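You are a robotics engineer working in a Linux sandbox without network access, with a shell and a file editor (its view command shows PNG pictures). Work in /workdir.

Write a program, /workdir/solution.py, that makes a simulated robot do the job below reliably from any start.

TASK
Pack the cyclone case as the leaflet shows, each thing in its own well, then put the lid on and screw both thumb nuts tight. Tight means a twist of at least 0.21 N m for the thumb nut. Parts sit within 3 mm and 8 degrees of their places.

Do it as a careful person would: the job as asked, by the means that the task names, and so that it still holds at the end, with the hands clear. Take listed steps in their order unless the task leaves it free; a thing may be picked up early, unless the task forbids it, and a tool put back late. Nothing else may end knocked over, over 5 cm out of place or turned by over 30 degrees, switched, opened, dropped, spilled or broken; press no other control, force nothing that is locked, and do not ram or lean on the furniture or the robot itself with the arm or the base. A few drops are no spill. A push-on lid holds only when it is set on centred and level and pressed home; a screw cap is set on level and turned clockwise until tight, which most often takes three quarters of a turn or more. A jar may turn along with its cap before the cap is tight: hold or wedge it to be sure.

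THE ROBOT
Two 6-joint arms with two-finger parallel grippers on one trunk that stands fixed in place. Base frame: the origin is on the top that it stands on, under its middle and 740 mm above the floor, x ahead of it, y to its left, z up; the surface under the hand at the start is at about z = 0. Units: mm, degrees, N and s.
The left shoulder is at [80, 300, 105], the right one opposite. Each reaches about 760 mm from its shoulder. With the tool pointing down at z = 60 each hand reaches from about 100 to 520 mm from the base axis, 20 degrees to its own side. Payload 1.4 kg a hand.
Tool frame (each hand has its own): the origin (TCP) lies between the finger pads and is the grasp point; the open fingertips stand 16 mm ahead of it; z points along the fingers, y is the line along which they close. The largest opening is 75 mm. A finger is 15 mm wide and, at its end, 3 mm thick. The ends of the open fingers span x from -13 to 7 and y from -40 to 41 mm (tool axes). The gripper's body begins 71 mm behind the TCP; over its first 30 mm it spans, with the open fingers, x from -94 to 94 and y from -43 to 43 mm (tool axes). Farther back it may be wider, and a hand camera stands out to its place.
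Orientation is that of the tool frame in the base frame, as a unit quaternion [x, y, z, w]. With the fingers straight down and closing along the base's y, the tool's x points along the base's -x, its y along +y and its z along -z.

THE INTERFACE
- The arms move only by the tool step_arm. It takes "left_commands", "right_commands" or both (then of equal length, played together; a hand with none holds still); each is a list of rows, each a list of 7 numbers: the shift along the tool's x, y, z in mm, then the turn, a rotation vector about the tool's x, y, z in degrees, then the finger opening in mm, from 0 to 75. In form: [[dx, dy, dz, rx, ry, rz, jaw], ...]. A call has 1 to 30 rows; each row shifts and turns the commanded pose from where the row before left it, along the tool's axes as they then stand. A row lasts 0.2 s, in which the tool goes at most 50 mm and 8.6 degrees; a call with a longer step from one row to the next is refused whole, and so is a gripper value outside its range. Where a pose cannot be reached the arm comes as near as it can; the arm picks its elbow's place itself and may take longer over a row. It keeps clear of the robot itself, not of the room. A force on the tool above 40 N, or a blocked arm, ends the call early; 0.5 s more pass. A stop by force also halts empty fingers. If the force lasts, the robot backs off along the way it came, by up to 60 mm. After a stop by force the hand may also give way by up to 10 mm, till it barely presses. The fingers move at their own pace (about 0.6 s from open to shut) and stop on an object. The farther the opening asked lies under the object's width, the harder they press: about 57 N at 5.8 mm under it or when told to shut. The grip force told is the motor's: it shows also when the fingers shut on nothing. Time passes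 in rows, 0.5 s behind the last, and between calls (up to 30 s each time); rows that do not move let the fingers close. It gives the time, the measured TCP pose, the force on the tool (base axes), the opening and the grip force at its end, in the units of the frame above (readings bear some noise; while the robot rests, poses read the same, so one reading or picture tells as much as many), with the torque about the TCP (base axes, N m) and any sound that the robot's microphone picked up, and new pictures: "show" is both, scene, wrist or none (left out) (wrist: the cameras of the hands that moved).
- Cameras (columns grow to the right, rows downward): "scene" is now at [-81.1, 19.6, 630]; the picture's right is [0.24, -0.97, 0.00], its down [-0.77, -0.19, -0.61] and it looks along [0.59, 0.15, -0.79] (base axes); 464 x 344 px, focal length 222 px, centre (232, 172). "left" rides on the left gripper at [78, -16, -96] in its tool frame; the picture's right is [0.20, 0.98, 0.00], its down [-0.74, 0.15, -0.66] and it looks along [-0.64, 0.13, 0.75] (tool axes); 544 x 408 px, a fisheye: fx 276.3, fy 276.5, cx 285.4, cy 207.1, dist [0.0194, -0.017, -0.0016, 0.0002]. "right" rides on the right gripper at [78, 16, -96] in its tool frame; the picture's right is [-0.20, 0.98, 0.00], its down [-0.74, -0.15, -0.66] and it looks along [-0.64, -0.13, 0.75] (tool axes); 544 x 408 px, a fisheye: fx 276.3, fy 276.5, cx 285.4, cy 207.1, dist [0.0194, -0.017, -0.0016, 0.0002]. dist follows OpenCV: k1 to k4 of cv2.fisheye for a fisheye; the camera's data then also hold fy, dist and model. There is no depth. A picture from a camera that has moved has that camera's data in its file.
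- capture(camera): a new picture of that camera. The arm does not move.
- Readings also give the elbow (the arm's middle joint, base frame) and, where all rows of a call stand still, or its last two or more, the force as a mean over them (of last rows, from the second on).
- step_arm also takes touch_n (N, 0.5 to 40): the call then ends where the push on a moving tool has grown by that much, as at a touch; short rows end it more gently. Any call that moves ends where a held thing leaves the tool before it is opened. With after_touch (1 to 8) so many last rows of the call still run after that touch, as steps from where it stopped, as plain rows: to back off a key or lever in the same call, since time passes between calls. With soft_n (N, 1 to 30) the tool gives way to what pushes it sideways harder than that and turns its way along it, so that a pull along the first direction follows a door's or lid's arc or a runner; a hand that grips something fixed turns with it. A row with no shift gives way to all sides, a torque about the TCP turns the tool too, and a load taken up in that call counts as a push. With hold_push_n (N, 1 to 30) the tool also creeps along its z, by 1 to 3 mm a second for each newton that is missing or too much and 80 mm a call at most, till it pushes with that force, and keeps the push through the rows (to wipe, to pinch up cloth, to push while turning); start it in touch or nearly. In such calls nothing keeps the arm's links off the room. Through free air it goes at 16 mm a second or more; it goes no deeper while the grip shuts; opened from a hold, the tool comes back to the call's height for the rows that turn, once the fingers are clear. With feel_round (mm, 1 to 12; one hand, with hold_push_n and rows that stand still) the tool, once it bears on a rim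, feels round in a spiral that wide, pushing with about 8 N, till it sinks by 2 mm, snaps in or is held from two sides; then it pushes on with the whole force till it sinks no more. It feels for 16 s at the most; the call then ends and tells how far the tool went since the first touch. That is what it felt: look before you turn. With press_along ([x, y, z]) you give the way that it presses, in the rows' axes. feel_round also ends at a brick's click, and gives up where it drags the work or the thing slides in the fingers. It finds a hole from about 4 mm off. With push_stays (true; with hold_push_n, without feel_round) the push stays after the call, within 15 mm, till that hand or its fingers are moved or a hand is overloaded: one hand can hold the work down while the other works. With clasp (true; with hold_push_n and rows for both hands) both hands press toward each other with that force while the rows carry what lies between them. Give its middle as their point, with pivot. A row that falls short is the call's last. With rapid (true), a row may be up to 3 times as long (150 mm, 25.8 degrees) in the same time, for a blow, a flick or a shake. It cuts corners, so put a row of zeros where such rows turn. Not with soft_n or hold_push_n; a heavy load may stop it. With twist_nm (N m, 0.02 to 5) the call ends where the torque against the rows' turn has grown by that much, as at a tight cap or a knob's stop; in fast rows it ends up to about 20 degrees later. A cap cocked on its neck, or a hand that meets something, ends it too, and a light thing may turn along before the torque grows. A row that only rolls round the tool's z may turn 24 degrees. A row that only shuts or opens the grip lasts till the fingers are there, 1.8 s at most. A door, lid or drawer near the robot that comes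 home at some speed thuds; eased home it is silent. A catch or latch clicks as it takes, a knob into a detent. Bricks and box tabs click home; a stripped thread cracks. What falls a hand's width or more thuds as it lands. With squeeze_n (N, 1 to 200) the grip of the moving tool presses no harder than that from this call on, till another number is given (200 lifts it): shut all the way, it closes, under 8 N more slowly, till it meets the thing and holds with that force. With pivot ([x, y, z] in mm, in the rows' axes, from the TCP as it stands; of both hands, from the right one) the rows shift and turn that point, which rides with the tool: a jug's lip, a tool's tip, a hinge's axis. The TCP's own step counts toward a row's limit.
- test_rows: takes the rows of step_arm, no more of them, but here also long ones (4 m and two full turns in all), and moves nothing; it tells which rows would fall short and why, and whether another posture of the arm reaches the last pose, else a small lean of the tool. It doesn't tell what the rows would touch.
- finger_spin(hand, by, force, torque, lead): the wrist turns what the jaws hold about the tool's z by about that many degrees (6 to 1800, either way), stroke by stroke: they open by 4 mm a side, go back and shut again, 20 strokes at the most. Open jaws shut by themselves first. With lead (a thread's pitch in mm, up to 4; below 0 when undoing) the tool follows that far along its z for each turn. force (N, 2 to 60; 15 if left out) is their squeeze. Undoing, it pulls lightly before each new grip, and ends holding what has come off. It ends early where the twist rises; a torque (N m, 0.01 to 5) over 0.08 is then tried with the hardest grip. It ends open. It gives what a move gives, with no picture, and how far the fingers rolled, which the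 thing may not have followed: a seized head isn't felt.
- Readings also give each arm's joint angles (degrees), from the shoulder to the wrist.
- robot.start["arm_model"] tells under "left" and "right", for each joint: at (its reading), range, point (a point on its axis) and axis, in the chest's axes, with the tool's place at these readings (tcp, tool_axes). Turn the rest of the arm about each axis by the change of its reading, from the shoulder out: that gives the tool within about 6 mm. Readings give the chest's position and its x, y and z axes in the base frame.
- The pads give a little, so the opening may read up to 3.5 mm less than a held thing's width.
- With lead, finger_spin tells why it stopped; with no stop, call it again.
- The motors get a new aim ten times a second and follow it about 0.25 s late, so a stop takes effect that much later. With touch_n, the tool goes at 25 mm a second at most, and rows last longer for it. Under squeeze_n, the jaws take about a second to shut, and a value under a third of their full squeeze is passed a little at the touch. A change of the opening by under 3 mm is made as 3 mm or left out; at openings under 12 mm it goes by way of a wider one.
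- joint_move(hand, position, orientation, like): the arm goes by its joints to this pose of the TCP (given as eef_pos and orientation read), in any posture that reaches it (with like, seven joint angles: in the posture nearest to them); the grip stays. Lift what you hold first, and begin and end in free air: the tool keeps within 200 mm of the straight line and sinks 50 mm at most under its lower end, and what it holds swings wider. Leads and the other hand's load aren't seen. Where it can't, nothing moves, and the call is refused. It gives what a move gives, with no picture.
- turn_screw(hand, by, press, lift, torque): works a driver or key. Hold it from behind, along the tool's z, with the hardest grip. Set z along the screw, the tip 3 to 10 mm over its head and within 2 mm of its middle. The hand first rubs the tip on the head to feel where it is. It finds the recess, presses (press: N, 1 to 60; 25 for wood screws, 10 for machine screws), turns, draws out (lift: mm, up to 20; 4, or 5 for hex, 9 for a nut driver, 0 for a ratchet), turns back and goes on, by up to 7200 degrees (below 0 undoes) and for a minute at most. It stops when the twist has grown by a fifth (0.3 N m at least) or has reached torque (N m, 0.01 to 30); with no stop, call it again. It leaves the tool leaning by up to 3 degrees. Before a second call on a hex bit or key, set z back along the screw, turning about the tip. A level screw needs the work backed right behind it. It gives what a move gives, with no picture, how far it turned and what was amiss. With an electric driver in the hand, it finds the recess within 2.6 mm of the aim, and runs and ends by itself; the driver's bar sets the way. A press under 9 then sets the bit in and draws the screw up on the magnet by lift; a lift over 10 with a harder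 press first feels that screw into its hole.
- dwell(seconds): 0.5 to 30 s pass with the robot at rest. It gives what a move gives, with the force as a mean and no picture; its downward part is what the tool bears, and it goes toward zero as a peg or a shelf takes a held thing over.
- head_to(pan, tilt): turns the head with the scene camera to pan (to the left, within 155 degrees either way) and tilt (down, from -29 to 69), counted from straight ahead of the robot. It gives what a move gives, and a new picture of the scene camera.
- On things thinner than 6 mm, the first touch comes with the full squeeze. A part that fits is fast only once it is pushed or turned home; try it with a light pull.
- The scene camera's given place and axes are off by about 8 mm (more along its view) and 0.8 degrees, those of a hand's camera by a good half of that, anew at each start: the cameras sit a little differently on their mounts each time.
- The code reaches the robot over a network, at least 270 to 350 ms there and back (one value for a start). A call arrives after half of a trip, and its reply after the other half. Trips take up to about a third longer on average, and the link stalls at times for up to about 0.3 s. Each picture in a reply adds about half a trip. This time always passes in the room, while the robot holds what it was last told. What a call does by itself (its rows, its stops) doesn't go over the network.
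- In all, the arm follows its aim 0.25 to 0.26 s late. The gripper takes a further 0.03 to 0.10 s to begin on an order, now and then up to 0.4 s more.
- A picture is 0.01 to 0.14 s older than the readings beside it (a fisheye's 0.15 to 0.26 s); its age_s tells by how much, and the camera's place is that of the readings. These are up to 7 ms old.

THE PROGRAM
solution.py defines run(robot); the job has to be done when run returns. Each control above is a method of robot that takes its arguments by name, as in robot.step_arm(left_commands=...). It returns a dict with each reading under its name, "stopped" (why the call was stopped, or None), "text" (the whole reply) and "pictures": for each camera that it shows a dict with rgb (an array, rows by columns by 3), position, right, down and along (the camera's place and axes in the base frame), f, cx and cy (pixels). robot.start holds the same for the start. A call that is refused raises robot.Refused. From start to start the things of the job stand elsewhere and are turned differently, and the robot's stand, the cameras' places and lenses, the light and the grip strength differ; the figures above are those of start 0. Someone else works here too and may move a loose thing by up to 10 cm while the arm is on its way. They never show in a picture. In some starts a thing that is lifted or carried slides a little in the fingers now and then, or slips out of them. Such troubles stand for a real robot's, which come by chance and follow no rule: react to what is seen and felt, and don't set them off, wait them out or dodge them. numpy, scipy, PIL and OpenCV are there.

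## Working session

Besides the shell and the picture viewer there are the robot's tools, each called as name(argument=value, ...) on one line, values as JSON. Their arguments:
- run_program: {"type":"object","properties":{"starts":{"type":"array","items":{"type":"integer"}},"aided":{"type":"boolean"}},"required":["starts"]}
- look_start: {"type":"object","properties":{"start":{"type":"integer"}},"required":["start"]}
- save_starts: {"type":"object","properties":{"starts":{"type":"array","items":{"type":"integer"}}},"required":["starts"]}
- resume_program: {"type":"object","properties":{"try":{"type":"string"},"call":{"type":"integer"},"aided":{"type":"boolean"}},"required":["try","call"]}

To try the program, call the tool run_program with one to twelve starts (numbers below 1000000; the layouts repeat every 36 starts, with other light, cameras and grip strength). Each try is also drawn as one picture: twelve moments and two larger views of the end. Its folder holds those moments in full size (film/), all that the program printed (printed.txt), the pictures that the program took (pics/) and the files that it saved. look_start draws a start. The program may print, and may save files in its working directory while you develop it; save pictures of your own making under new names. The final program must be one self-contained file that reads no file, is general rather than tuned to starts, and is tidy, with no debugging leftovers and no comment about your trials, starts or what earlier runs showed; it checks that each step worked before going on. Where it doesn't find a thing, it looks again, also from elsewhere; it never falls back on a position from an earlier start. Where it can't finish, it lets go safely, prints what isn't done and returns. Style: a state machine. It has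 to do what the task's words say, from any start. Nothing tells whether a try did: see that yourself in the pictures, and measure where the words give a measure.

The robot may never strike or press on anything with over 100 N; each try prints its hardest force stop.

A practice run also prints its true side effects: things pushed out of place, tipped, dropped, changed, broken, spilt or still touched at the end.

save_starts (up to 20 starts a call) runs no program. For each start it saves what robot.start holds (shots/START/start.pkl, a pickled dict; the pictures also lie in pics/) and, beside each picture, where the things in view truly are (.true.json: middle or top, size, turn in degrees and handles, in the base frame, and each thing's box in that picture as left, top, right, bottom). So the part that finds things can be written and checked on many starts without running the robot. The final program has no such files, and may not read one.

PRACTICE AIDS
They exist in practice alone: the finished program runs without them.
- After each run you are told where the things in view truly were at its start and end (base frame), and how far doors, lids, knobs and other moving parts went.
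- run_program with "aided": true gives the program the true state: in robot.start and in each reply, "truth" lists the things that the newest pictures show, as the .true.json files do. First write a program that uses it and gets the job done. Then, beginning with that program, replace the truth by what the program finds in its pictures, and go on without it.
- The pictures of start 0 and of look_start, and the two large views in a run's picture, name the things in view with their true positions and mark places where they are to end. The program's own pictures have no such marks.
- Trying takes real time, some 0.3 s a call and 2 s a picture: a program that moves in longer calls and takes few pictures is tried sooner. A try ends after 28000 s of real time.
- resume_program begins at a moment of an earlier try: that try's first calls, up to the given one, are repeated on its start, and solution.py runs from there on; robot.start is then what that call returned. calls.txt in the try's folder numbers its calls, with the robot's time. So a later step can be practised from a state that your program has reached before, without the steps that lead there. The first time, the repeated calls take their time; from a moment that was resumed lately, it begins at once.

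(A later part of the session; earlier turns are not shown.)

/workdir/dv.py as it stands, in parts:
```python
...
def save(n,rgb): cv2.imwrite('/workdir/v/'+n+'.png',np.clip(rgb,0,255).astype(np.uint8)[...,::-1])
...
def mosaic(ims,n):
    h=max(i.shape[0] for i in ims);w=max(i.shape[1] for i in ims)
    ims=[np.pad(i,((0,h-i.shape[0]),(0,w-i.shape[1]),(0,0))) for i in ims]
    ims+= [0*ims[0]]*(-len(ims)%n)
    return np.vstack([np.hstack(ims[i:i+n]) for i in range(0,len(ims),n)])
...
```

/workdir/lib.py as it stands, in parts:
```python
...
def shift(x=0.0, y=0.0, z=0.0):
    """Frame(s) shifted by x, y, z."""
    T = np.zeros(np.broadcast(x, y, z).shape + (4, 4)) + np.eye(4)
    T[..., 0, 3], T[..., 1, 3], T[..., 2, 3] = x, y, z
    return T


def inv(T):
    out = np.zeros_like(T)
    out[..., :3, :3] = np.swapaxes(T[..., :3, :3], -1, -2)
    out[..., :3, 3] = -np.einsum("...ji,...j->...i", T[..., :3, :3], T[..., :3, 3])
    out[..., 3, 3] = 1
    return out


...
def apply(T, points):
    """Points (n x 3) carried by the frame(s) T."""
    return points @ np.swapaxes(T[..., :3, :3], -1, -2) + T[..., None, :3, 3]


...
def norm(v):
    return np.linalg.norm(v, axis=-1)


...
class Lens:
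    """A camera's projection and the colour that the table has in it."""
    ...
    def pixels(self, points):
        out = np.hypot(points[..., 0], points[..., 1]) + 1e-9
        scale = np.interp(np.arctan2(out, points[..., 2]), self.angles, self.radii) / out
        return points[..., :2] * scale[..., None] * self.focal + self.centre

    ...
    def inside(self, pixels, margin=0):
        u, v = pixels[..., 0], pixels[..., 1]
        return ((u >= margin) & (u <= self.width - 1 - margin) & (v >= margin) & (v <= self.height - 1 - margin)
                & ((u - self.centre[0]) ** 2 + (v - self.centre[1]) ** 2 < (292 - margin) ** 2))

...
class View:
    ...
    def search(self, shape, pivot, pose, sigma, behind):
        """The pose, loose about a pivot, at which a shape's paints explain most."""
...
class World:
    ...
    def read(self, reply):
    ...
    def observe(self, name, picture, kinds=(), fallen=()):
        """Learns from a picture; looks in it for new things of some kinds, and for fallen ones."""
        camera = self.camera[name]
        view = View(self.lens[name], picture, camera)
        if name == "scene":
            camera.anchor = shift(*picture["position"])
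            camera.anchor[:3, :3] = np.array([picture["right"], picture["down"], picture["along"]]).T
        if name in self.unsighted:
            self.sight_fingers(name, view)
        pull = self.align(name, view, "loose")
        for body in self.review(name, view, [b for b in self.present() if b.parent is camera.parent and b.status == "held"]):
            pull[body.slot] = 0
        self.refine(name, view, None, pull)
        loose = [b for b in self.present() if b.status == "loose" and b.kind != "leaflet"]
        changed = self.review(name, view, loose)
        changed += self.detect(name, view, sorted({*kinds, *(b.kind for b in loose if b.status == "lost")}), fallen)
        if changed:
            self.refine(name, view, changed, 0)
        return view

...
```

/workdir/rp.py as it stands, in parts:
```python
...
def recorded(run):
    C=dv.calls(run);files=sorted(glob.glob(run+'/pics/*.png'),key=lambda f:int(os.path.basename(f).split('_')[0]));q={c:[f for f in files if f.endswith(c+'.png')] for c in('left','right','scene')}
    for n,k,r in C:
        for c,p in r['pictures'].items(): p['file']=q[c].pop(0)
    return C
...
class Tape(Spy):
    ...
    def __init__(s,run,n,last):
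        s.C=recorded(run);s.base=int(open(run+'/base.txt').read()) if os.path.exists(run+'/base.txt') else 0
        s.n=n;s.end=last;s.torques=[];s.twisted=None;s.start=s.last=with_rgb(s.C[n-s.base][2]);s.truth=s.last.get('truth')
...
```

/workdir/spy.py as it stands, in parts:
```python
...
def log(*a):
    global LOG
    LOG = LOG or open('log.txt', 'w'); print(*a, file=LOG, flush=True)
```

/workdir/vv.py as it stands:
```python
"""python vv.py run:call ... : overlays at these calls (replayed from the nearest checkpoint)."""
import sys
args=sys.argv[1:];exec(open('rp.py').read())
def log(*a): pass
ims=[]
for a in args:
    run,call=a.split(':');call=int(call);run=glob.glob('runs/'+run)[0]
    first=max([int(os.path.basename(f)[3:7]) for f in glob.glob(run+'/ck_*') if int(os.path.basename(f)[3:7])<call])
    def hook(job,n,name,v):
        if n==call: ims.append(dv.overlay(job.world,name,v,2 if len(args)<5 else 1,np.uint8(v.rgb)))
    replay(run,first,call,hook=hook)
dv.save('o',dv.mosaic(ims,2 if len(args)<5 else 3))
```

View /workdir/runs/029_start15/film.png

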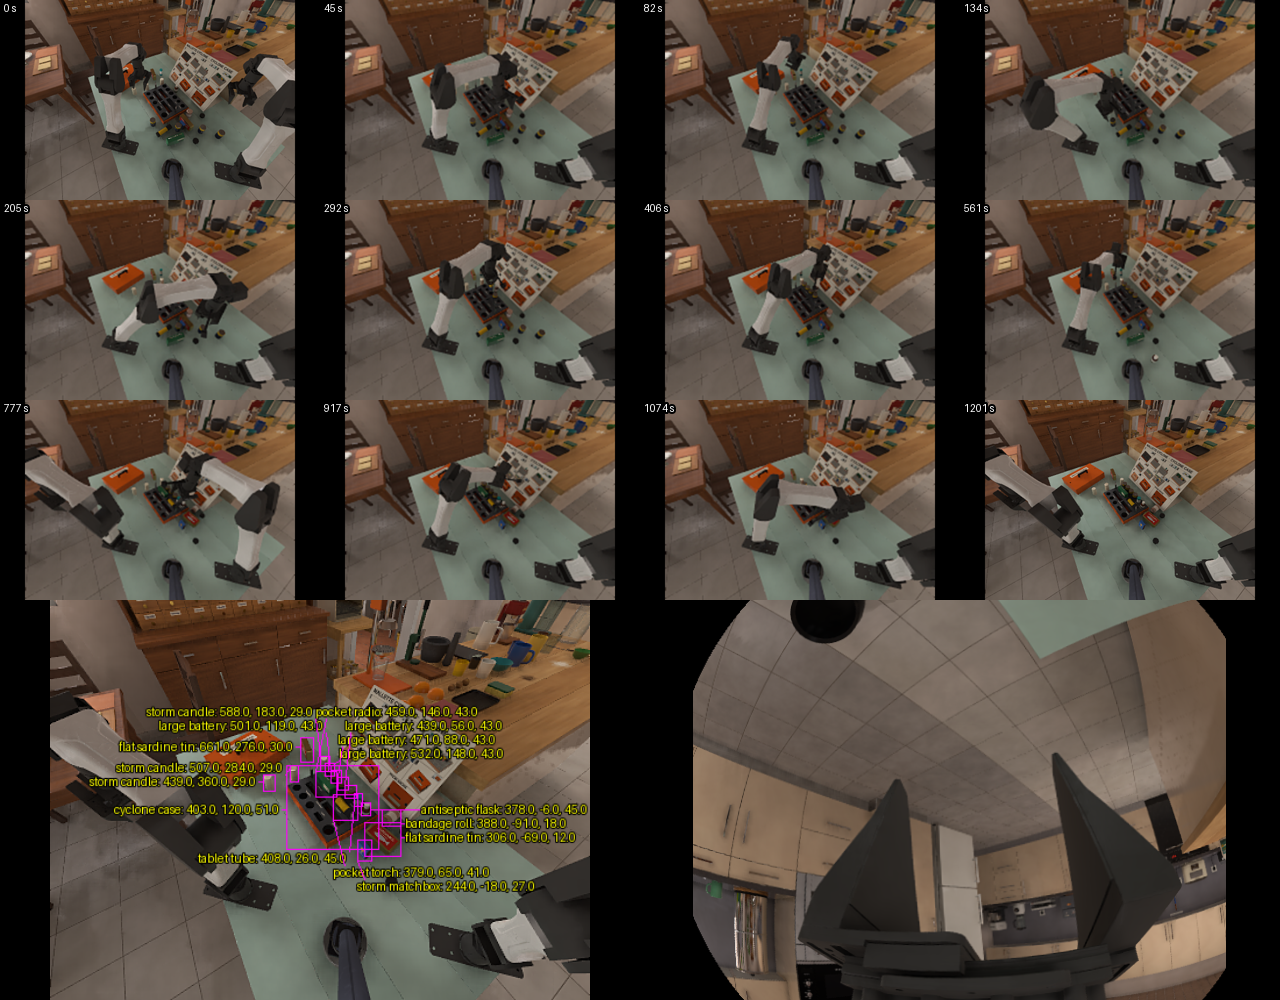

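```bash
cd /workdir; cat dv.py | head -70; cat src/b_zkit.py
```

```text
import os
os.environ['OPENBLAS_NUM_THREADS']='1'
import pickle, json, time, glob
from lib import *
import lib
np.set_printoptions(precision=2,suppress=True,linewidth=170)
NAME={'cyclone case':'case','large battery':'battery','tablet tube':'tube','antiseptic flask':'flask','pocket radio':'radio','pocket torch':'torch','flat sardine tin':'tin','storm candle':'candle','storm matchbox':'matchbox','bandage roll':'bandage','orange lid':'lid'}
def tpose(t): return shift(t['centre'][0],t['centre'][1],t['foot_top_z'][0])@turn(2,t['yaw'])
def save(n,rgb): cv2.imwrite('/workdir/v/'+n+'.png',np.clip(rgb,0,255).astype(np.uint8)[...,::-1])
def gam(im,g=0.7): return (255*(np.clip(im,0,255)/255.)**g).astype(np.uint8)
def overlay(w,name,view,s=2,pic=None):
    im=cv2.resize(gam(view.rgb if pic is None else pic),None,fx=s,fy=s,interpolation=cv2.INTER_CUBIC)
    into=inv(w.camera[name].pose())
    B,P=w.scenery(name)
    for b,(local,n,found) in zip(B,view.marks(P,len(B),2) if B else []):
        if not len(local): continue
        u=view.lens.pixels(apply(into@b.pose(),local))
        for p,f in zip(u,found):
            c=(255,0,0) if not np.isfinite(f[0]) else (0,255,0) if norm(p-f)<0.7 else (255,255,0)
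            cv2.circle(im,tuple(np.int32((p+.5)*s*16-8)),16+4*s,c,-1,cv2.LINE_AA,4)
        if hasattr(b,'kind'): cv2.putText(im,b.kind,tuple(np.int32(u.mean(0)*s)),0,.45,(255,255,255),1,cv2.LINE_AA)
    return im
def mosaic(ims,n):
    h=max(i.shape[0] for i in ims);w=max(i.shape[1] for i in ims)
    ims=[np.pad(i,((0,h-i.shape[0]),(0,w-i.shape[1]),(0,0))) for i in ims]
    ims+= [0*ims[0]]*(-len(ims)%n)
    return np.vstack([np.hstack(ims[i:i+n]) for i in range(0,len(ims),n)])
def startof(run):
    """start dict rebuilt from a run folder"""
    s=dict(pictures={})
    for c in('scene','left','right'):
        j=json.load(open(f'{run}/pics/000_{c}.json'));j['rgb']=cv2.imread(f'{run}/pics/000_{c}.png')[...,::-1];s['pictures'][c]=j
    return s
def lay_truth(w,things,sig=0.3):
    for t in things:
        if t['name'] in NAME and t['tilt']<2:
            b=w.add(NAME[t['name']],tpose(t));b.put(None,shift(*b.middle()),b.pose(),np.array([.02,.02,.3,sig,sig,.02]));b.true=t
            if b.kind=='case':
                l=w.add('leaflet',tpose(t)@shift(y=268))
def logs(run):
    L=[e for e in pickle.load(open(run+'/log.pkl','rb'))]
    th={}
    for e in L:
        for t in e['r'].get('truth',[]): th[t['name'],tuple(np.round(np.array(t['centre'])/8))]=t
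    s=dict(L[0]['r']);s['pictures']=startof(run)['pictures']
    return s,[e['r'] for e in L if e['r']['pictures']],list(th.values())
def calls(run):
    out=[];f=open(run+'/calls.pkl','rb')
    while True:
        try: out.append(pickle.load(f))
        except EOFError: return out
def data(run):
    """start, replies with pictures (rgb loaded), true things"""
    if os.path.exists(run+'/log.pkl'): return logs(run)
    C=calls(run);files=sorted(glob.glob(run+'/pics/*.png'));q={c:[f for f in files if f.endswith(c+'.png')] for c in('left','right','scene')}
    th={};R=[];last={}
    for n,k,r in C:
        for t in r.get('truth') or []: th[t['name'],tuple(np.round(np.array(t['centre'])/8))]=t
        for c,p in r['pictures'].items(): p['rgb']=cv2.imread(q[c].pop(0))[...,::-1]
        last={**last,**r}
        if r['pictures']: R.append(last)
    return R[0],R[1:],list(th.values())
RUNS=['runs/006_start9','runs/008_start111','runs/010_start0']+sorted(glob.glob('runs/011_*'))
# ---------------------------------------------------------------- the kit
# A thing's frame lies under its middle, x along its length, its front toward -y.

FLOOR, TRAY, FOAM, LID, STUD_X, STUD_TOP = 12.0, 33.0, 40.0, 55.0, 122.0, 102.0
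PLAY_IN_WELL = 0.72
TORCH_AXIS = shift(z=14.5) @ turn(1, 90)
SHAPES = {
    "battery": Shape(lathe([(0, 15.6), (0.9, 16.5), (40.8, 16.5)], "navy"),
                     lathe([(40.8, 16.5), (58, 16.5)], "yellow"),
                     lathe([(58, 16.5), (58.8, 16.3)], "steel")),
    "tube": Shape(lathe([(0, 11), (1, 12), (21.6, 12)], "teal"),
                  lathe([(21.6, 12), (52.7, 12)], "white"),
                  lathe([(52.7, 12), (66, 12)], "teal")),
    "flask": Shape(lathe([(0, 13.1), (0.9, 14), (14.5, 14)], "black"),
                   lathe([(14.5, 14), (36.2, 14)], "white"),
                   lathe([(36.2, 14), (42.5, 14), (50.8, 8.4)], "brown"),
                   lathe([(50.8, 8.4), (65, 8.4)], "white")),
    "candle": Shape(lathe([(0, 13.8), (1.2, 15), (56.5, 15)], "wax")),
    "bandage": Shape(lathe([(0, 16.2), (1.8, 18), (16, 18)], "pink"),
                     lathe([(16, 18), (38, 18)], "white"),
                     lathe([(38, 18), (52.4, 18)], "pink")),
    "radio": Shape(rounded(47.7, 13.5, 62, 3.6, 1.7, "green"),
                   block(pm(37.8), pm(1.1, 5.7), (62, 64), "steel", bulky=False),
                   block((6, 43), (-13.55, -13.5), (37.2, 54.5), "wax", bulky=False)),
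    "torch": Shape(lathe([(-50, 14.5), (-36.3, 14.5)], "black", TORCH_AXIS),
                   lathe([(-36.3, 12.5), (17.8, 12.5)], "yellow", TORCH_AXIS),
                   lathe([(17.8, 12.5), (25.9, 14.5), (49.8, 14.5)], "black", TORCH_AXIS, top="steel")),
    "tin": Shape(rounded(51, 12, 60, 12.5, 0.3, "gold"),
                 block(pm(43), pm(12.05), pm(23, 30), "red", bulky=False)),
    "matchbox": Shape(block(pm(18.5), pm(8), (0, 53.8), "blue", [(X, "brown"), (-X, "brown")])),
    "nut": Shape(lathe([(0, 8.5), (6.6, 8.5)], "black"),
                 lathe([(6.6, 14.6), (7.7, 15.7), (20.9, 15.7), (22, 14.6)], "black")),
    "lid": Shape(block(pm(140), pm(100), (0, LID), "orange"),
                 block(pm(44.5), pm(6.5), (75.5, 84.6), "black"),
                 *[block(pm(6.5, x), pm(6.5), (LID, 75.5), "black") for x in pm(38)],
                 block(pm(85), (-73.7, -39.3), (LID, LID + 0.05), "white", bulky=False),
                 *[lathe([(LID, 5.3), (LID + 0.05, 5.3)], "black", shift(x), sides=12, bulky=False) for x in pm(STUD_X)]),
    "leaflet": Shape(Solid(apply(shift(y=-97) @ turn(0, -30), block(pm(212), (0, 2), (2, 305), None).points), "print")),
}

# The leaflet's steps: kind, place in the case, and the height of its foot where it starts to fit.
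Seat = namedtuple("Seat", "kind x y z mouth")
STEPS = [[Seat("battery", x, 71, FLOOR, FOAM) for x in (-112, -68, -24, 20)],
         [Seat("flask", 107, 71, FLOOR, FOAM), Seat("tube", 63, 71, FLOOR, FOAM)],
         [Seat("torch", 56, 21, 27, FOAM), Seat("radio", -58, 21, FLOOR, FOAM)],
         [Seat("tin", x, -25, FLOOR, FOAM) for x in pm(56)],
         [Seat("candle", x, -71, FLOOR, FOAM) for x in (-107, -60, -13)],
         [Seat("bandage", 102, -71, FLOOR, FOAM), Seat("matchbox", 43, -71, FLOOR, FOAM)],
         [Seat("lid", 0, 0, TRAY, STUD_TOP - LID + 3)],
         [Seat("nut", x, 0, STUD_TOP - 7, STUD_TOP) for x in pm(STUD_X)]]
SEATS = [seat for step in STEPS for seat in step]
WELLS = [seat for seat in SEATS if seat.mouth == FOAM]
WELL_KINDS = [seat.kind for seat in WELLS]

# period: the turn after which a thing looks the same (0 if round); telltales: the paints to look for;
# squeeze: the grip force; holds: x, z and width of the places to grip.
Kind = namedtuple("Kind", "count period telltales squeeze holds")
KINDS = {
    "case": Kind(1, 360, ["foam", "orange"], 0, ()),
    "leaflet": Kind(1, 360, ["print"], 0, ()),
    "lid": Kind(1, 360, ["orange"], 55, [(0, 75, 13)]),
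    "battery": Kind(4, 0, ["navy", "yellow"], 40, [(0, 49, 33)]),
    "flask": Kind(1, 0, ["brown", "black", "white"], 35, [(0, 59, 17)]),
    "tube": Kind(1, 0, ["teal"], 30, [(0, 53, 24)]),
    "torch": Kind(1, 360, ["yellow"], 40, [(0, 19, 25), (-15, 19, 25)]),
    "radio": Kind(1, 360, ["green"], 45, [(0, 49, 28), (-20, 49, 28), (20, 49, 28)]),
    "tin": Kind(2, 180, ["gold", "red"], 45, [(0, 49, 24), (-20, 49, 24), (20, 49, 24)]),
    "candle": Kind(3, 0, ["wax"], 30, [(0, 50, 30)]),
    "bandage": Kind(1, 0, ["pink"], 20, [(0, 45, 36)]),
    "matchbox": Kind(1, 180, ["blue"], 20, [(0, 45, 16)]),
    "nut": Kind(2, 0, ["black"], 40, [(0, 16, 32)]),
}


def well(seat):
    """The dark opening of a seat's well in the foam."""
    half = {"radio": (48, 14), "torch": (50, 15)}.get(seat.kind, SHAPES[seat.kind].high[:2]) + np.full(2, PLAY_IN_WELL)
    if KINDS[seat.kind].period:
        return block(pm(half[0], seat.x), pm(half[1], seat.y), (FOAM, FOAM + 0.05), "well", bulky=False)
    return lathe([(FOAM, half[0]), (FOAM + 0.05, half[0])], "well", shift(seat.x, seat.y), bulky=False)


SHAPES["case"] = Shape(
    Solid([(x, y, z) for z, cut in ((0, 4.6), (4.6, 0), (TRAY, 0)) for x in pm(140 - cut) for y in pm(100 - cut)], "orange"),
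    block(pm(135.3), pm(95.3), (TRAY, FOAM), "foam"),
    *map(well, WELLS),
    *[lathe([(low, r), (high, r)], "steel", shift(x), sides=12)
      for x in pm(STUD_X) for low, high, r in ((FOAM, 83, 5.3), (83, STUD_TOP, 3.9))])
LEAFLET_BULK = Shape(Solid([(x, y, z) for x in pm(212) for y, z in ((-98, 0), (55, 267), (62, 267), (110, 0))], None))
LEAFLET_PLACE = shift(y=270)


def rests(kind):
    """The ways in which a thing can lie still with its middle over the origin; upright comes first."""
    shape, turns = SHAPES[kind], [EYE]
    if kind == "nut":
        turns += list(turn(1, [47, 90, 180]))
    elif kind not in ("case", "leaflet", "lid", "torch"):
        turns += [*turn(0, pm(90)), *turn(1, pm(90))] if KINDS[kind].period else [turn(1, 90)]
    poses = np.array(turns) @ shift(z=-shape.middle[2])
    return shift(z=-apply(poses, shape.corners)[..., 2].min(1)) @ poses


# ---------------------------------------------------------------- the robot's body

def finger(side):
    """A finger in the tool frame, shut; side is the sign of y on which it stands."""
    tip, kink, root = (np.array([(8.2, 0, z), (8.2, front, z), (x, 0, z_back), (x, back, z_back)]) * (1, side, 1)
                       for z, front, x, z_back, back in ((13.5, 2.8, -4.2, 14.2, 2.8), (-11.8, 7, -23.5, -11.8, 3.8),
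                                                         (-53.9, 24.5, -54.5, -53.9, 12)))
    return Shape(Solid([*tip, *kink], "finger"), Solid([*kink, *root], "finger"),
                 block((-85, 10), (-2 * side, 29 * side), (-75, -51.9), None))


FINGERS = [finger(side) for side in (-1, 1)]
MOUNT = {hand: np.array([[0.2028 * s, -0.7385, -0.6431, 78.2], [0.9792, 0.153 * s, 0.1332 * s, -15.8 * s],
                         [0, -0.6567, 0.7541, -96.1], [0, 0, 0, 1]]) for hand, s in zip(HANDS, (1, -1))}
GRIPPER = Shape(Solid([(x, y, z) for x, z in ((12, -58), (-86, -58), (-96, -70), (-96, -105), (12, -105)) for y in pm(56)], None),
                lathe([(-215, 42), (-100, 42)], None, shift(-44), sides=8))
STALK = {hand: Shape(Solid([*lathe([(-20, 16.5), (-1, 16.5)], None, MOUNT[hand], sides=10).points,
                            *block((-20, -10), pm(9), (-135, -110), None).points], None)) for hand in HANDS}
UPPER_ARM = Shape(block(pm(48), pm(50), (-45, UPPER + 48), None))
FOREARM = Shape(Solid([(x, y, z) for x, zs in ((-48, (-48, 85)), (60, (-10, 100)), (290, (15, 105)))
                       for y in pm(50) for z in zs], None))
WRIST_BLOCK = Shape(block((-42, 112), pm(48), (-40, 82), None))
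FOOT = Shape(block(pm(42), pm(105), (0, 12), None), lathe([(0, 52), (130, 60)], None, sides=8))
POLE_FOOT = Shape(lathe([(0, 55), (45, 55)], None, sides=12))
POLE = Shape(*POLE_FOOT.solids, lathe([(0, 28), (560, 28)], None, sides=8))
```

```bash
cd /workdir; cat > near.py <<'E'
"""python near.py RUN first last x y z : the nearest hand pictures of a point"""
import sys
a=sys.argv[1:];sys.argv=['x'];exec(open('rp.py').read())
run=glob.glob('runs/'+a[0])[0];C=recorded(run);P=np.array(list(map(float,a[3:6])));out=[]
base=int(open(run+'/base.txt').read()) if os.path.exists(run+'/base.txt') else 0
for n,(name,k,r) in enumerate(C):
    if int(a[1])<=n+base<=int(a[2]):
        for c,p in r['pictures'].items():
            if c=='scene': continue
            T=shift(*p['position']);T[:3,:3]=np.array([p['right'],p['down'],p['along']]).T
            l=apply(inv(T),P[None]);L=Lens({**p,'rgb':np.zeros((408,544,3))});u=L.pixels(l)
            if L.inside(u,20)[0]: out.append((norm(l)[0],n+base,u[0],p['file']))
out.sort(key=lambda o:o[0]);ims=[]
for d,n,u,f in out[:12]:
    im=np.pad(cv2.imread(f)[...,::-1],((100,100),(100,100),(0,0)));x,y=np.int32(u)+100
    im=cv2.resize(dv.gam(im[y-80:y+80,x-80:x+80]),None,fx=2,fy=2,interpolation=cv2.INTER_CUBIC);cv2.putText(im,'%d d%.0f'%(n,d),(4,16),0,.55,(255,255,0),1);ims.append(im)
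dv.save('o',dv.mosaic(ims,4))
E
python near.py 029_start15 337 484 388 -91 18
```

```text
(no output)
```

View /workdir/v/o.png

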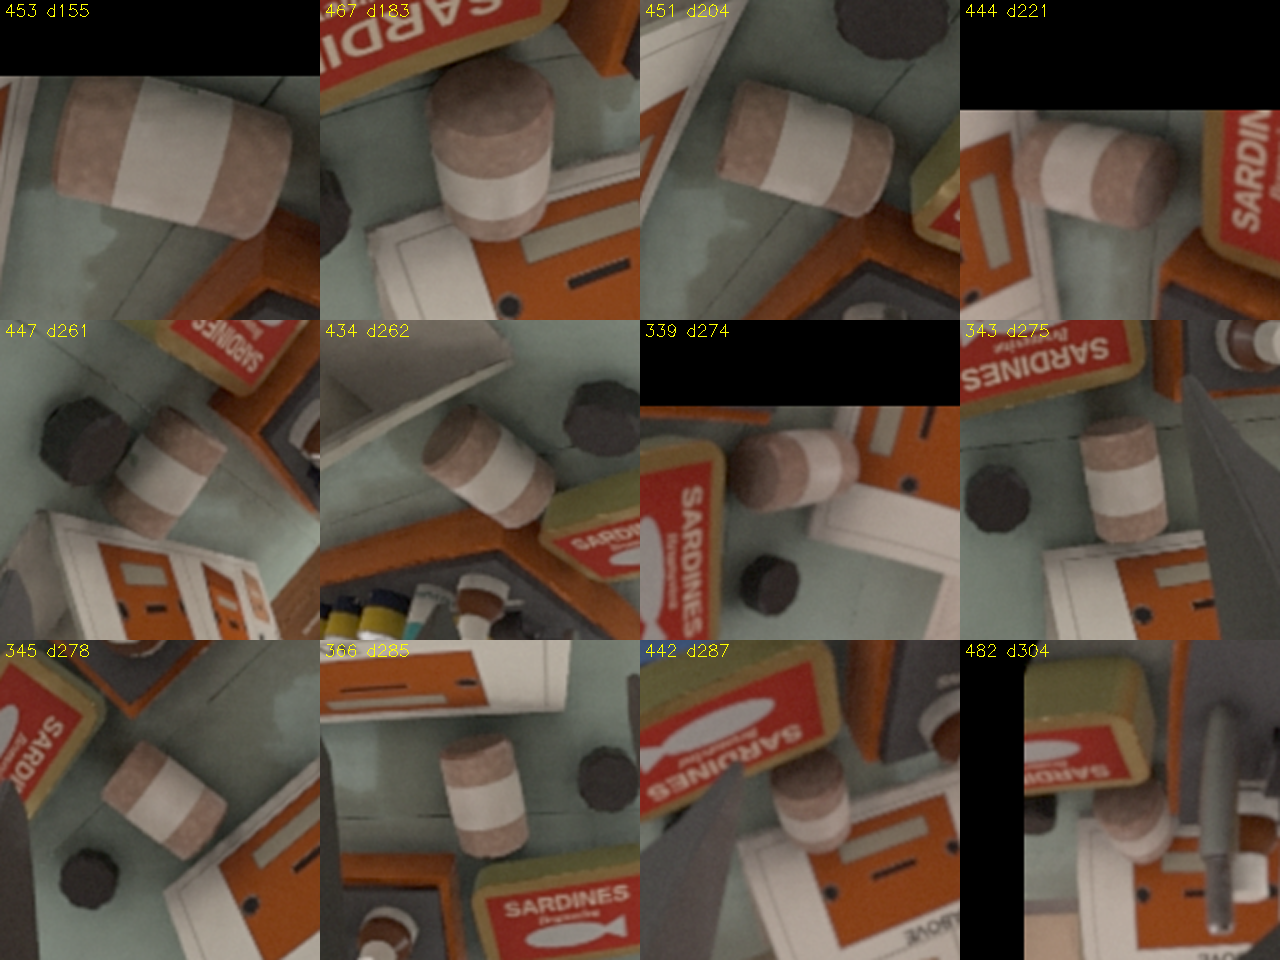

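```bash
cd /workdir; sed -n '/DROP nut/,$p' runs/029_start17/log.txt | cut -c1-200 | grep -v "lower 111\|plunge fit" | head -150; cat runs/029_start17/printed.txt | tail
```

```text
[889 2116] DROP nut
[892 2121] SETBACK lift Setback('dropped on purpose')
[892 2121] lift > recover  cpu 0
[896 2126]    look nut loose fit 3.0 31/46  +nut[328 -93 16]
[896 2126] recover > choose  cpu 0
[896 2126] choose > survey  cpu 0
[899 2138]    look 
[899 2138] survey > survey  cpu 0
[902 2146]    look 
[902 2146] survey > survey  cpu 0
[904 2149]    look 
[904 2149] survey > survey  cpu 0
[906 2154]    look 
[906 2154] survey > survey  cpu 0
[908 2157]    look 
[908 2157] survey > survey  cpu 0
[910 2161]    look  +nut[333 -101 16]
[910 2161] survey > survey  cpu 0
[913 2170]    look 
[913 2170] survey > survey  cpu 0
[915 2175]    look 
[915 2175] survey > survey  cpu 0
[918 2184]    look 
[918 2184] survey > survey  cpu 0
[920 2188]    look 
[920 2188] survey > survey  cpu 0
[922 2192]    look 
[922 2192] survey > survey  cpu 0
[924 2195]    look 
[924 2195] survey > survey  cpu 0
[926 2200]    look 
[926 2200] survey > survey  cpu 0
[928 2206]    look  +nut[332 -101 16]
[928 2206] survey > survey  cpu 0
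[931 2218]    look 
[931 2218] survey > survey  cpu 0
[931 2218] survey > choose  cpu 0
[931 2218] choose > approach nut right cost 53 lean 0 open 44 at [332 -101 16] -> table[110 -106 16] cpu 1
[933 2226]    look nut loose fit 3.4 16/51 
[933 2226] SETBACK approach Setback("the nut doesn't show clearly")
[933 2226] approach > recover  cpu 0
[936 2230]    look nut loose fit 3.6 18/53 
[936 2230] recover > choose  cpu 0
[936 2230] choose > approach nut left cost 57 lean 20 open 44 at [332 -101 16] -> table[110 -106 16] cpu 1
[939 2241]    look nut loose fit 3.6 9/39 
[941 2244]    look nut loose fit 3.2 17/45 
[943 2248]    plunge approach nut [-0.2 -0.7 -0.9 -2.2] -> [-0.2 0.3 -0.9 -0.1] F [1 -1 2]
[943 2248] approach > grip  cpu 0
[943 2248]    at 
[945 2251] SETBACK grip Setback('the fingers shut to 30.8 mm on the nut')
[945 2251] grip > recover 43.6 cpu 0
[949 2256]    look nut loose fit 3.4 9/39 
[949 2256] recover > choose  cpu 0
[949 2256] choose > approach nut right cost 62 lean 20 open 44 at [332 -100 16] -> table[110 -106 16] cpu 1
[952 2271]    look nut loose fit 3.5 11/50 
[954 2274]    look nut loose fit 3.2 6/44 
[957 2280]    plunge approach nut [-0.0 -1.5 0.3 0.6] [-0.1 0.4 0.4 0.2] -> [-0.1 -0.7 -0.7 0.5] F [-1 -0 2]
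[957 2280] approach > grip  cpu 1
[957 2280]    at 
[959 2283] SETBACK grip Setback('the fingers shut to 30.6 mm on the nut')
[959 2283] grip > recover 43.6 cpu 0
[963 2288]    look nut loose fit 3.5 13/48 
[963 2288] recover > choose  cpu 0
[963 2288] choose > approach nut left cost 71 lean 0 open 53 at [332 -101 15] -> table[127 -96 6] cpu 1
[967 2306]    look nut loose fit 3.3 11/47 
[969 2310]    look nut loose fit 3.0 8/50 
[971 2314]    plunge approach nut [-0.2 0.4 -0.3 -0.5] -> [-0.4 -0.4 -1.2 1.1] F [-0 -1 1]
[971 2314] approach > grip  cpu 0
[971 2314]    at 
[972 2316] grip > lift 30.8 cpu 0
[974 2318]    look nut held fit 1.7 23/44 
[974 2318] lift > carry  cpu 0
[976 2326]    look nut held fit 0.1 19/46 
[976 2326] carry > set_down  cpu 0
[978 2330] set_down > release  cpu 0
[981 2334]    look nut loose fit 3.6 43/51 
[981 2334] release > choose  cpu 0
[981 2334] choose > approach nut left cost 41 lean 10 open 54 at [117 -93 14] -> (-122.0, 0) cpu 0
[983 2338]    look nut loose fit 2.8 36/56 
[985 2341]    look nut loose fit 1.8 18/47 
[987 2346]    plunge approach nut [0.1 1.3 -0.7 0.3] -> [0.1 -0.1 0.1 -1.8] F [-0 0 2]
[987 2346] approach > grip  cpu 0
[987 2346]    at 
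[988 2347] grip > lift 31.3 cpu 0
[990 2350]    look nut held fit 1.2 5/38 
[990 2350] lift > carry  cpu 0
[992 2355]    look nut held fit 1.0 6/35 
[992 2355] carry > fit  cpu 0
[994 2358]    look nut held fit 1.5 7/35 
[1000 2368]    look nut held fit 1.2 7/36 
[1005 2377]    look nut held fit 1.4 6/38 
[1011 2387]    look nut held fit 1.2 7/37 
[1016 2396]    look nut held fit 1.4 8/38 
[1022 2406]    look nut held fit 1.3 8/37 
[1027 2415]    look nut held fit 1.4 6/34 
[1033 2426]    look nut held fit 1.3 6/37 
[1038 2434]    look nut held fit 1.3 6/35 
[1042 2443] SETBACK fit Setback("the nut doesn't go into its seat")
[1042 2443] fit > recover  cpu 2
[1044 2445]    look nut held fit 1.5 6/37 
[1044 2445] recover > carry  cpu 0
[1046 2451]    look nut held fit 1.0 9/38 
[1046 2451] carry > set_down  cpu 0
[1048 2455] set_down > release  cpu 0
[1051 2458]    look nut loose fit 1.6 19/40 
[1051 2458] release > choose  cpu 0
[1051 2458] choose > approach nut left cost 38 lean 25 open 54 at [116 -103 11] -> (-122.0, 0) cpu 1
[1053 2467]    look nut loose fit 1.8 30/59 
[1055 2470]    look nut loose fit 1.8 16/48 
[1057 2475]    plunge approach nut [-0.1 0.7 -0.3 0.7] -> [-0.2 0.5 1.1 -0.3] F [-1 -0 2]
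[1057 2475] approach > grip  cpu 1
[1057 2475]    at 
[1059 2478] SETBACK grip Setback('the fingers shut to 21.6 mm on the nut')
[1059 2478] grip > recover 53.5 cpu 0
[1063 2483]    look nut loose fit 1.8 32/59 
[1063 2483] recover > choose  cpu 0
[1063 2483] choose > approach nut left cost 42 lean 20 open 54 at [119 -103 11] -> (-122.0, 0) cpu 1
[1065 2491]    look nut loose fit 3.1 39/59 
[1067 2494]    look nut loose fit 2.7 26/51 
[1069 2498]    plunge approach nut [-0.1 0.4 -0.9 0.8] -> [-0.1 1.8 0.1 -0.4] F [-1 -1 1]
[1069 2498] approach > grip  cpu 1
[1069 2498]    at 
[1070 2500] grip > lift 33.0 cpu 0
[1072 2503]    look nut held fit 3.5 18/42 
[1072 2503] lift > carry  cpu 0
[1075 2513]    look nut held fit 3.2 20/40 
[1075 2513] carry > fit  cpu 0
[1077 2516]    look nut held fit 3.0 22/43 
[1081 2524] fit > release  cpu 0
[1084 2528]    look nut loose fit 2.9 38/47 
[1084 2528] SETBACK release Setback("the nut doesn't sit in its seat")
[1084 2528] release > recover  cpu 0
[1087 2532]    look nut loose fit 2.7 41/49 
[1087 2532] recover > choose  cpu 0
[1087 2532] choose > finish  cpu 0
[1089 2537] finish > None  cpu 0
Not done: nut
packed 17 tight dict_values([np.int64(2280)]) setbacks 7 calls 1089
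```

```bash
cd /workdir; python near.py 029_start17 893 972 332 -101 16; cp v/o.png v/o1.png;  python vv.py 029_start17:941 029_start17:974 029_start17:981 029_start17:985 029_start17:990 029_start17:1000 029_start17:1051 029_start17:1067 029_start17:1072 029_start17:1077 029_start17:1084 029_start17:1087
```

```text
Traceback (most recent call last):
  File "/workdir/vv.py", line 11, in <module>
    replay(run,first,call,hook=hook)
    ~~~~~~^^^^^^^^^^^^^^^^^^^^^^^^^^
  File "<string>", line 42, in replay
  File "<string>", line 1678, in run
  File "<string>", line 2270, in step
  File "<string>", line 1907, in approach
  File "<string>", line 1890, in sight
  File "<string>", line 2234, in look
  File "<string>", line 1764, in look
  File "<string>", line 1430, in look
KeyError: 'right'
```

View /workdir/v/o1.png

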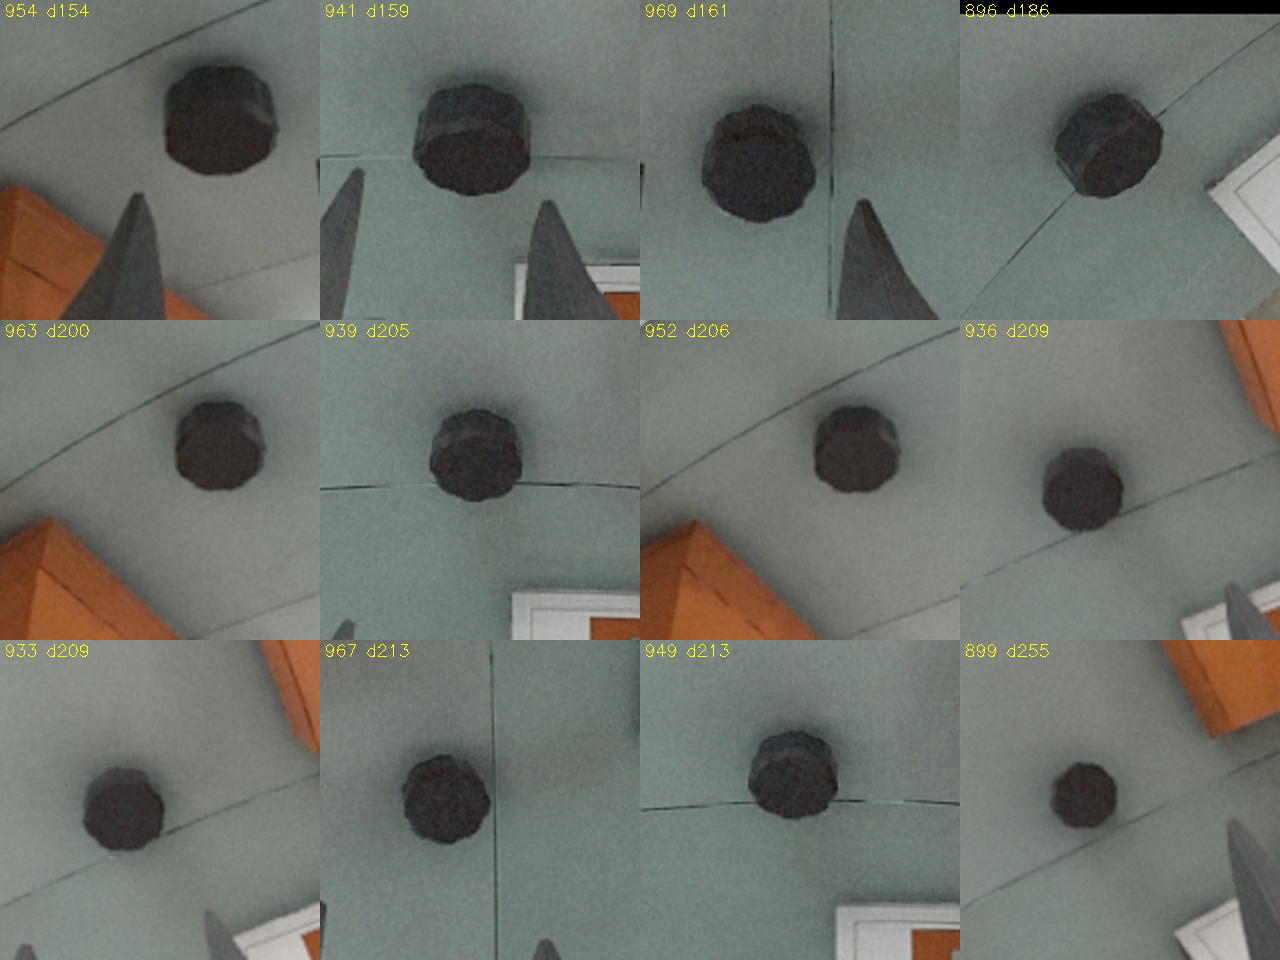

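View /workdir/v/o.png

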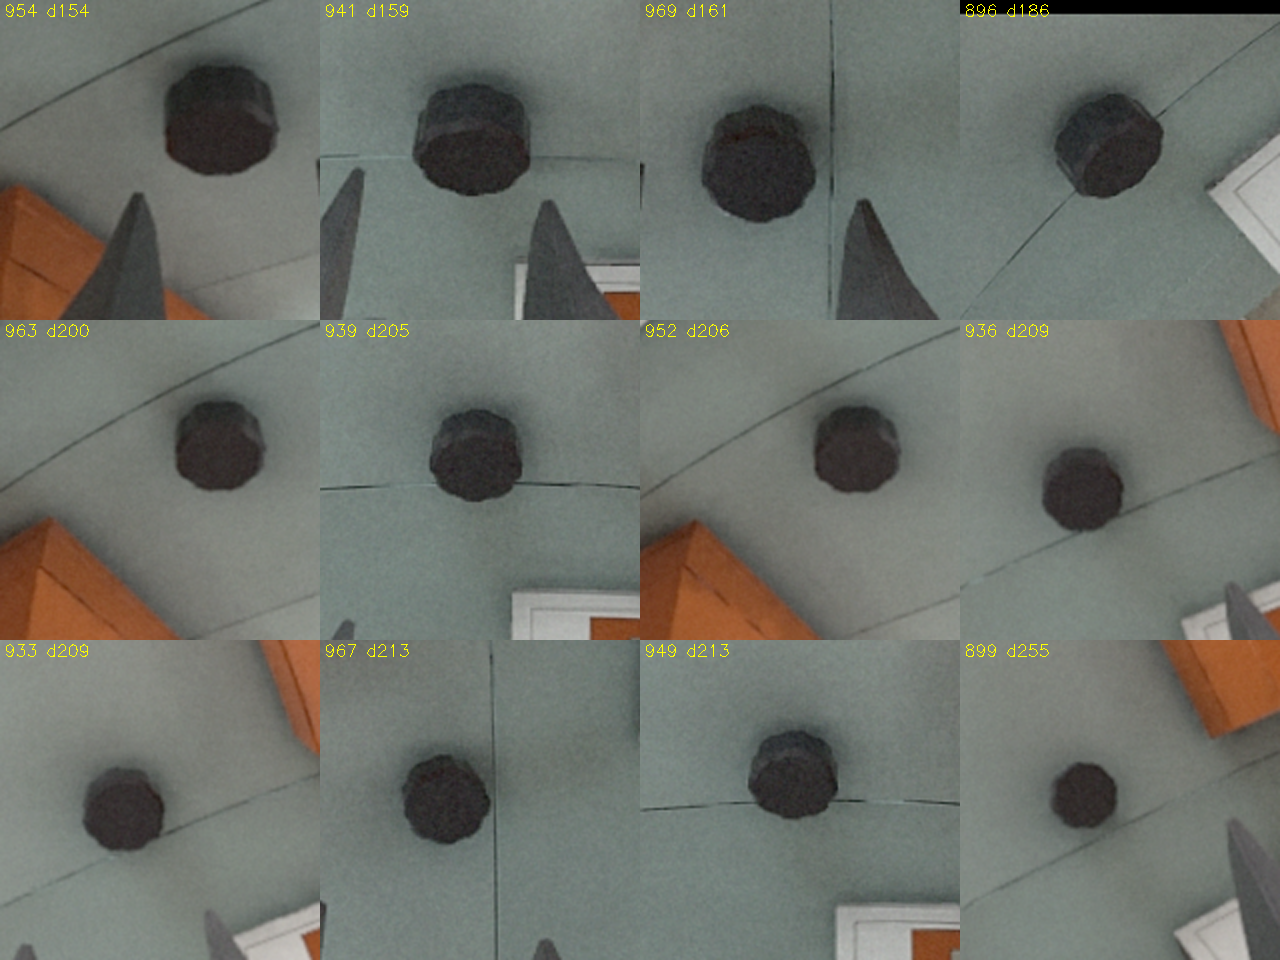

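```bash
cd /workdir; cat > st2.py <<'E'
import re,glob,sys,collections
tot=collections.defaultdict(list)
for f in sorted(glob.glob('runs/%s_start*/log.txt'%sys.argv[1])):
    n=0;o=[]
    for l in open(f):
        m=re.search(r'plunge fit (\w+)',l)
        if m: n+=1;k=m[1]
        if re.search(r'\] fit > ',l) and n:
            ok='recover' not in l;o.append('%s%d%s'%(k[:3],n,'' if ok else '!'));tot[k].append(n+(not ok)*10);n=0
    print(f.split('/')[1],' '.join(o))
for k,v in tot.items(): print(k,len(v),'first %.0f%%'%(100*sum(x==1 for x in v)/len(v)),'<=3 %.0f%%'%(100*sum(x<=3 for x in v)/len(v)),'fail',sum(x>10 for x in v))
E
python st2.py 029; sed -n '/^\[21[0-9] /,/^\[270 /p' runs/029_start16/log.txt | cut -c1-170 | head -60
```

```text
029_start11 bat1 bat1 bat1 bat1 tub1 fla1 rad1 tor1 tin2 tin2 can1 can1 can1 ban1 mat2 lid1 nut1 nut1
029_start12 bat1 bat1 bat1 bat1 tub1 fla1 rad1 tor1 tin1 tin2 can1 can1 can9! can1 ban1 mat3 lid1 nut1 nut1
029_start13 bat1 bat2 bat1 bat1 fla1 tub2 rad5 tor2 tin6 tin1 can2 can4 can9! can9! can1 ban1 mat1 lid1 nut1 nut2
029_start14 bat2 bat1 bat2 bat1 fla1 tub1 rad5 tor1 tin3 tin1 can1 can1 can1 mat1 ban1 lid1 nut1 nut1
029_start15 bat2 bat1 bat1 bat1 fla9! tub1 fla1 rad1 tor1
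029_start16 bat1 bat1 bat1 bat1 tub2 fla1 rad3 tor9! tor9! tor9! tor3 tin1 tin1 can2 can1 can9! can9! can1 ban1 mat2 lid1 nut1 nut9! nut6
029_start17 bat1 bat1 bat2 bat1 fla2 tub1 rad1 tor2 tin1 tin1 can1 can3 can1 ban1 mat5 lid1 nut2 nut9! nut1
029_start19 bat1 bat1 bat1 bat1 tub3 fla1 rad1 tor1 tin1 tin2 can1 can1 can1 ban1 mat2 lid1 nut1 nut1
029_start20 bat2 bat3 bat1 bat1 fla7 tub1 rad9! rad2 tor4 tin1 tin1 can1 can1 can1 ban1 mat1 lid1 nut1 nut2
029_start22 bat2 bat1 bat2 bat1 tub1 fla1 rad8 tor1 tin4 tin1 can1 can3 can1 ban1 mat6 lid1 nut1 nut2
battery 40 first 78% <=3 100% fail 0
tube 10 first 70% <=3 100% fail 0
flask 11 first 73% <=3 82% fail 1
radio 11 first 45% <=3 64% fail 1
torch 13 first 46% <=3 69% fail 3
tin 18 first 61% <=3 89% fail 0
candle 32 first 69% <=3 81% fail 5
bandage 9 first 100% <=3 100% fail 0
matchbox 9 first 33% <=3 78% fail 0
lid 9 first 100% <=3 100% fail 0
nut 20 first 65% <=3 85% fail 2
[211 479]    plunge approach torch [-0.2 -0.4 -0.1 0.3] -> [0.4 0.3 -0.4 0.8] F [0 -1 2]
[211 479] approach > grip  cpu 1
[211 479]    at [0.3 -0.4 0.8]
[212 481] grip > lift 23.9 cpu 0
[214 484]    look torch held fit 2.4 55/75 err [-0.0 0.8 0.2] tilt 1/1
[214 484] lift > carry  cpu 0
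[216 489]    look torch held fit 2.9 48/76 err [0.3 0.5 0.4] tilt 1/1
[216 489] carry > fit  cpu 0
[217 491]    lower 49 foot [0.5 1.7 51.0] tilt 0.3 F [3 -3 1]
[218 492]    look torch held fit 2.9 51/77 err [0.5 0.2 0.1] tilt 0/1
[221 499]    plunge fit torch [-0.1 -1.2 -0.9 0.8] [0.2 -0.2 -0.2 -0.2] -> [-0.4 -0.9 0.5 -2.4] F [-1 1 3]
[222 500]    lower 49 foot [-1.1 1.6 49.2] tilt 0.1 F [-2 2 -4]
[223 501]    look torch held fit 2.9 54/83 err [-0.1 0.0 0.1] tilt 0/0
[225 506]    plunge fit torch [-0.3 -0.1 -0.2 1.9] -> [-0.3 -1.1 0.5 -2.1] F [1 -1 4]
[226 507]    lower 49 foot [1.1 0.6 48.8] tilt 0.3 F [-1 2 -4]
[227 508]    look torch held fit 2.8 54/81 err [0.3 0.5 -0.3] tilt 0/1
[230 515]    plunge fit torch [-0.3 -1.0 -1.2 0.3] [0.1 -0.5 0.2 -0.8] -> [0.1 -0.1 -0.5 -2.5] F [2 -1 2]
[231 516]    lower 49 foot [0.6 -0.8 51.4] tilt 0.2 F [-4 5 -3]
[232 517]    look torch held fit 2.9 57/79 err [-0.1 0.7 0.1] tilt 0/0
[236 526]    plunge fit torch [-0.2 -0.9 0.4 -0.8] [-0.1 -0.5 -1.0 2.3] [-0.2 -0.5 -0.9 1.5] -> [-0.3 0.2 -0.8 -2.7] F [4 -3 5]
[237 527]    lower 49 foot [-0.7 -2.9 46.2] tilt 0.2 F [2 -3 -3]
[238 528]    look torch held fit 2.8 51/82 err [-0.4 0.1 0.7] tilt 0/1
[242 537]    plunge fit torch [-0.2 -1.6 0.4 0.4] [0.0 -0.5 -0.9 -2.3] [-0.0 -0.3 -0.0 0.6] -> [-0.1 -0.0 0.4 -1.9] F [1 -1 5]
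[243 538]    lower 49 foot [0.1 0.2 49.3] tilt 0.2 F [3 -2 -2]
[244 539]    look torch held fit 2.9 56/83 err [-0.1 -0.2 0.6] tilt 0/0
[248 548]    plunge fit torch [-0.3 -1.3 0.3 -0.5] [0.2 -1.0 0.6 -0.2] [-0.0 0.7 -0.1 -0.2] -> [-0.1 0.4 -0.2 -5.0] F [2 -2 4]
[249 549]    lower 49 foot [0.4 1.6 51.5] tilt 0.4 F [-3 3 -3]
[250 550]    look torch held fit 2.9 55/80 err [-0.2 0.7 0.4] tilt 0/0
[254 559]    plunge fit torch [-0.1 -0.6 0.5 -0.7] [-0.2 0.9 -0.9 3.0] [0.1 -1.1 1.4 -1.0] -> [-0.1 -0.9 1.2 -2.8] F [2 -3 4]
[255 560]    lower 49 foot [0.8 0.2 45.3] tilt 0.1 F [-1 0 -4]
[256 561]    look torch held fit 2.7 54/83 err [-0.1 0.4 -0.2] tilt 0/0
[260 570]    plunge fit torch [-0.4 -1.2 0.6 -1.9] [0.5 -0.0 0.4 1.5] [-0.1 0.0 0.4 0.8] -> [0.1 -0.3 -0.2 -2.0] F [4 -4 5]
[261 571]    lower 49 foot [-0.6 1.1 52.5] tilt 0.2 F [3 -3 -2]
[262 572]    look torch held fit 2.7 51/83 err [-0.4 0.1 -0.1] tilt 0/0
[264 577]    plunge fit torch [-0.3 -0.5 -0.2 -1.6] -> [-0.3 -1.7 -0.0 -2.9] F [2 -2 5]
[264 577] SETBACK fit Setback("the torch doesn't go into its seat")
[264 577] fit > recover  cpu 3
[267 581]    look torch held fit 2.8 56/80 err [-0.3 -0.2 0.5] tilt 0/0
[267 581] recover > carry  cpu 0
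[269 584]    look torch held fit 2.7 55/81 err [-0.1 0.8 0.4] tilt 0/0
[269 584] carry > fit  cpu 0
[270 586]    lower 49 foot [-0.0 1.7 51.6] tilt 0.4 F [1 -1 3]
```

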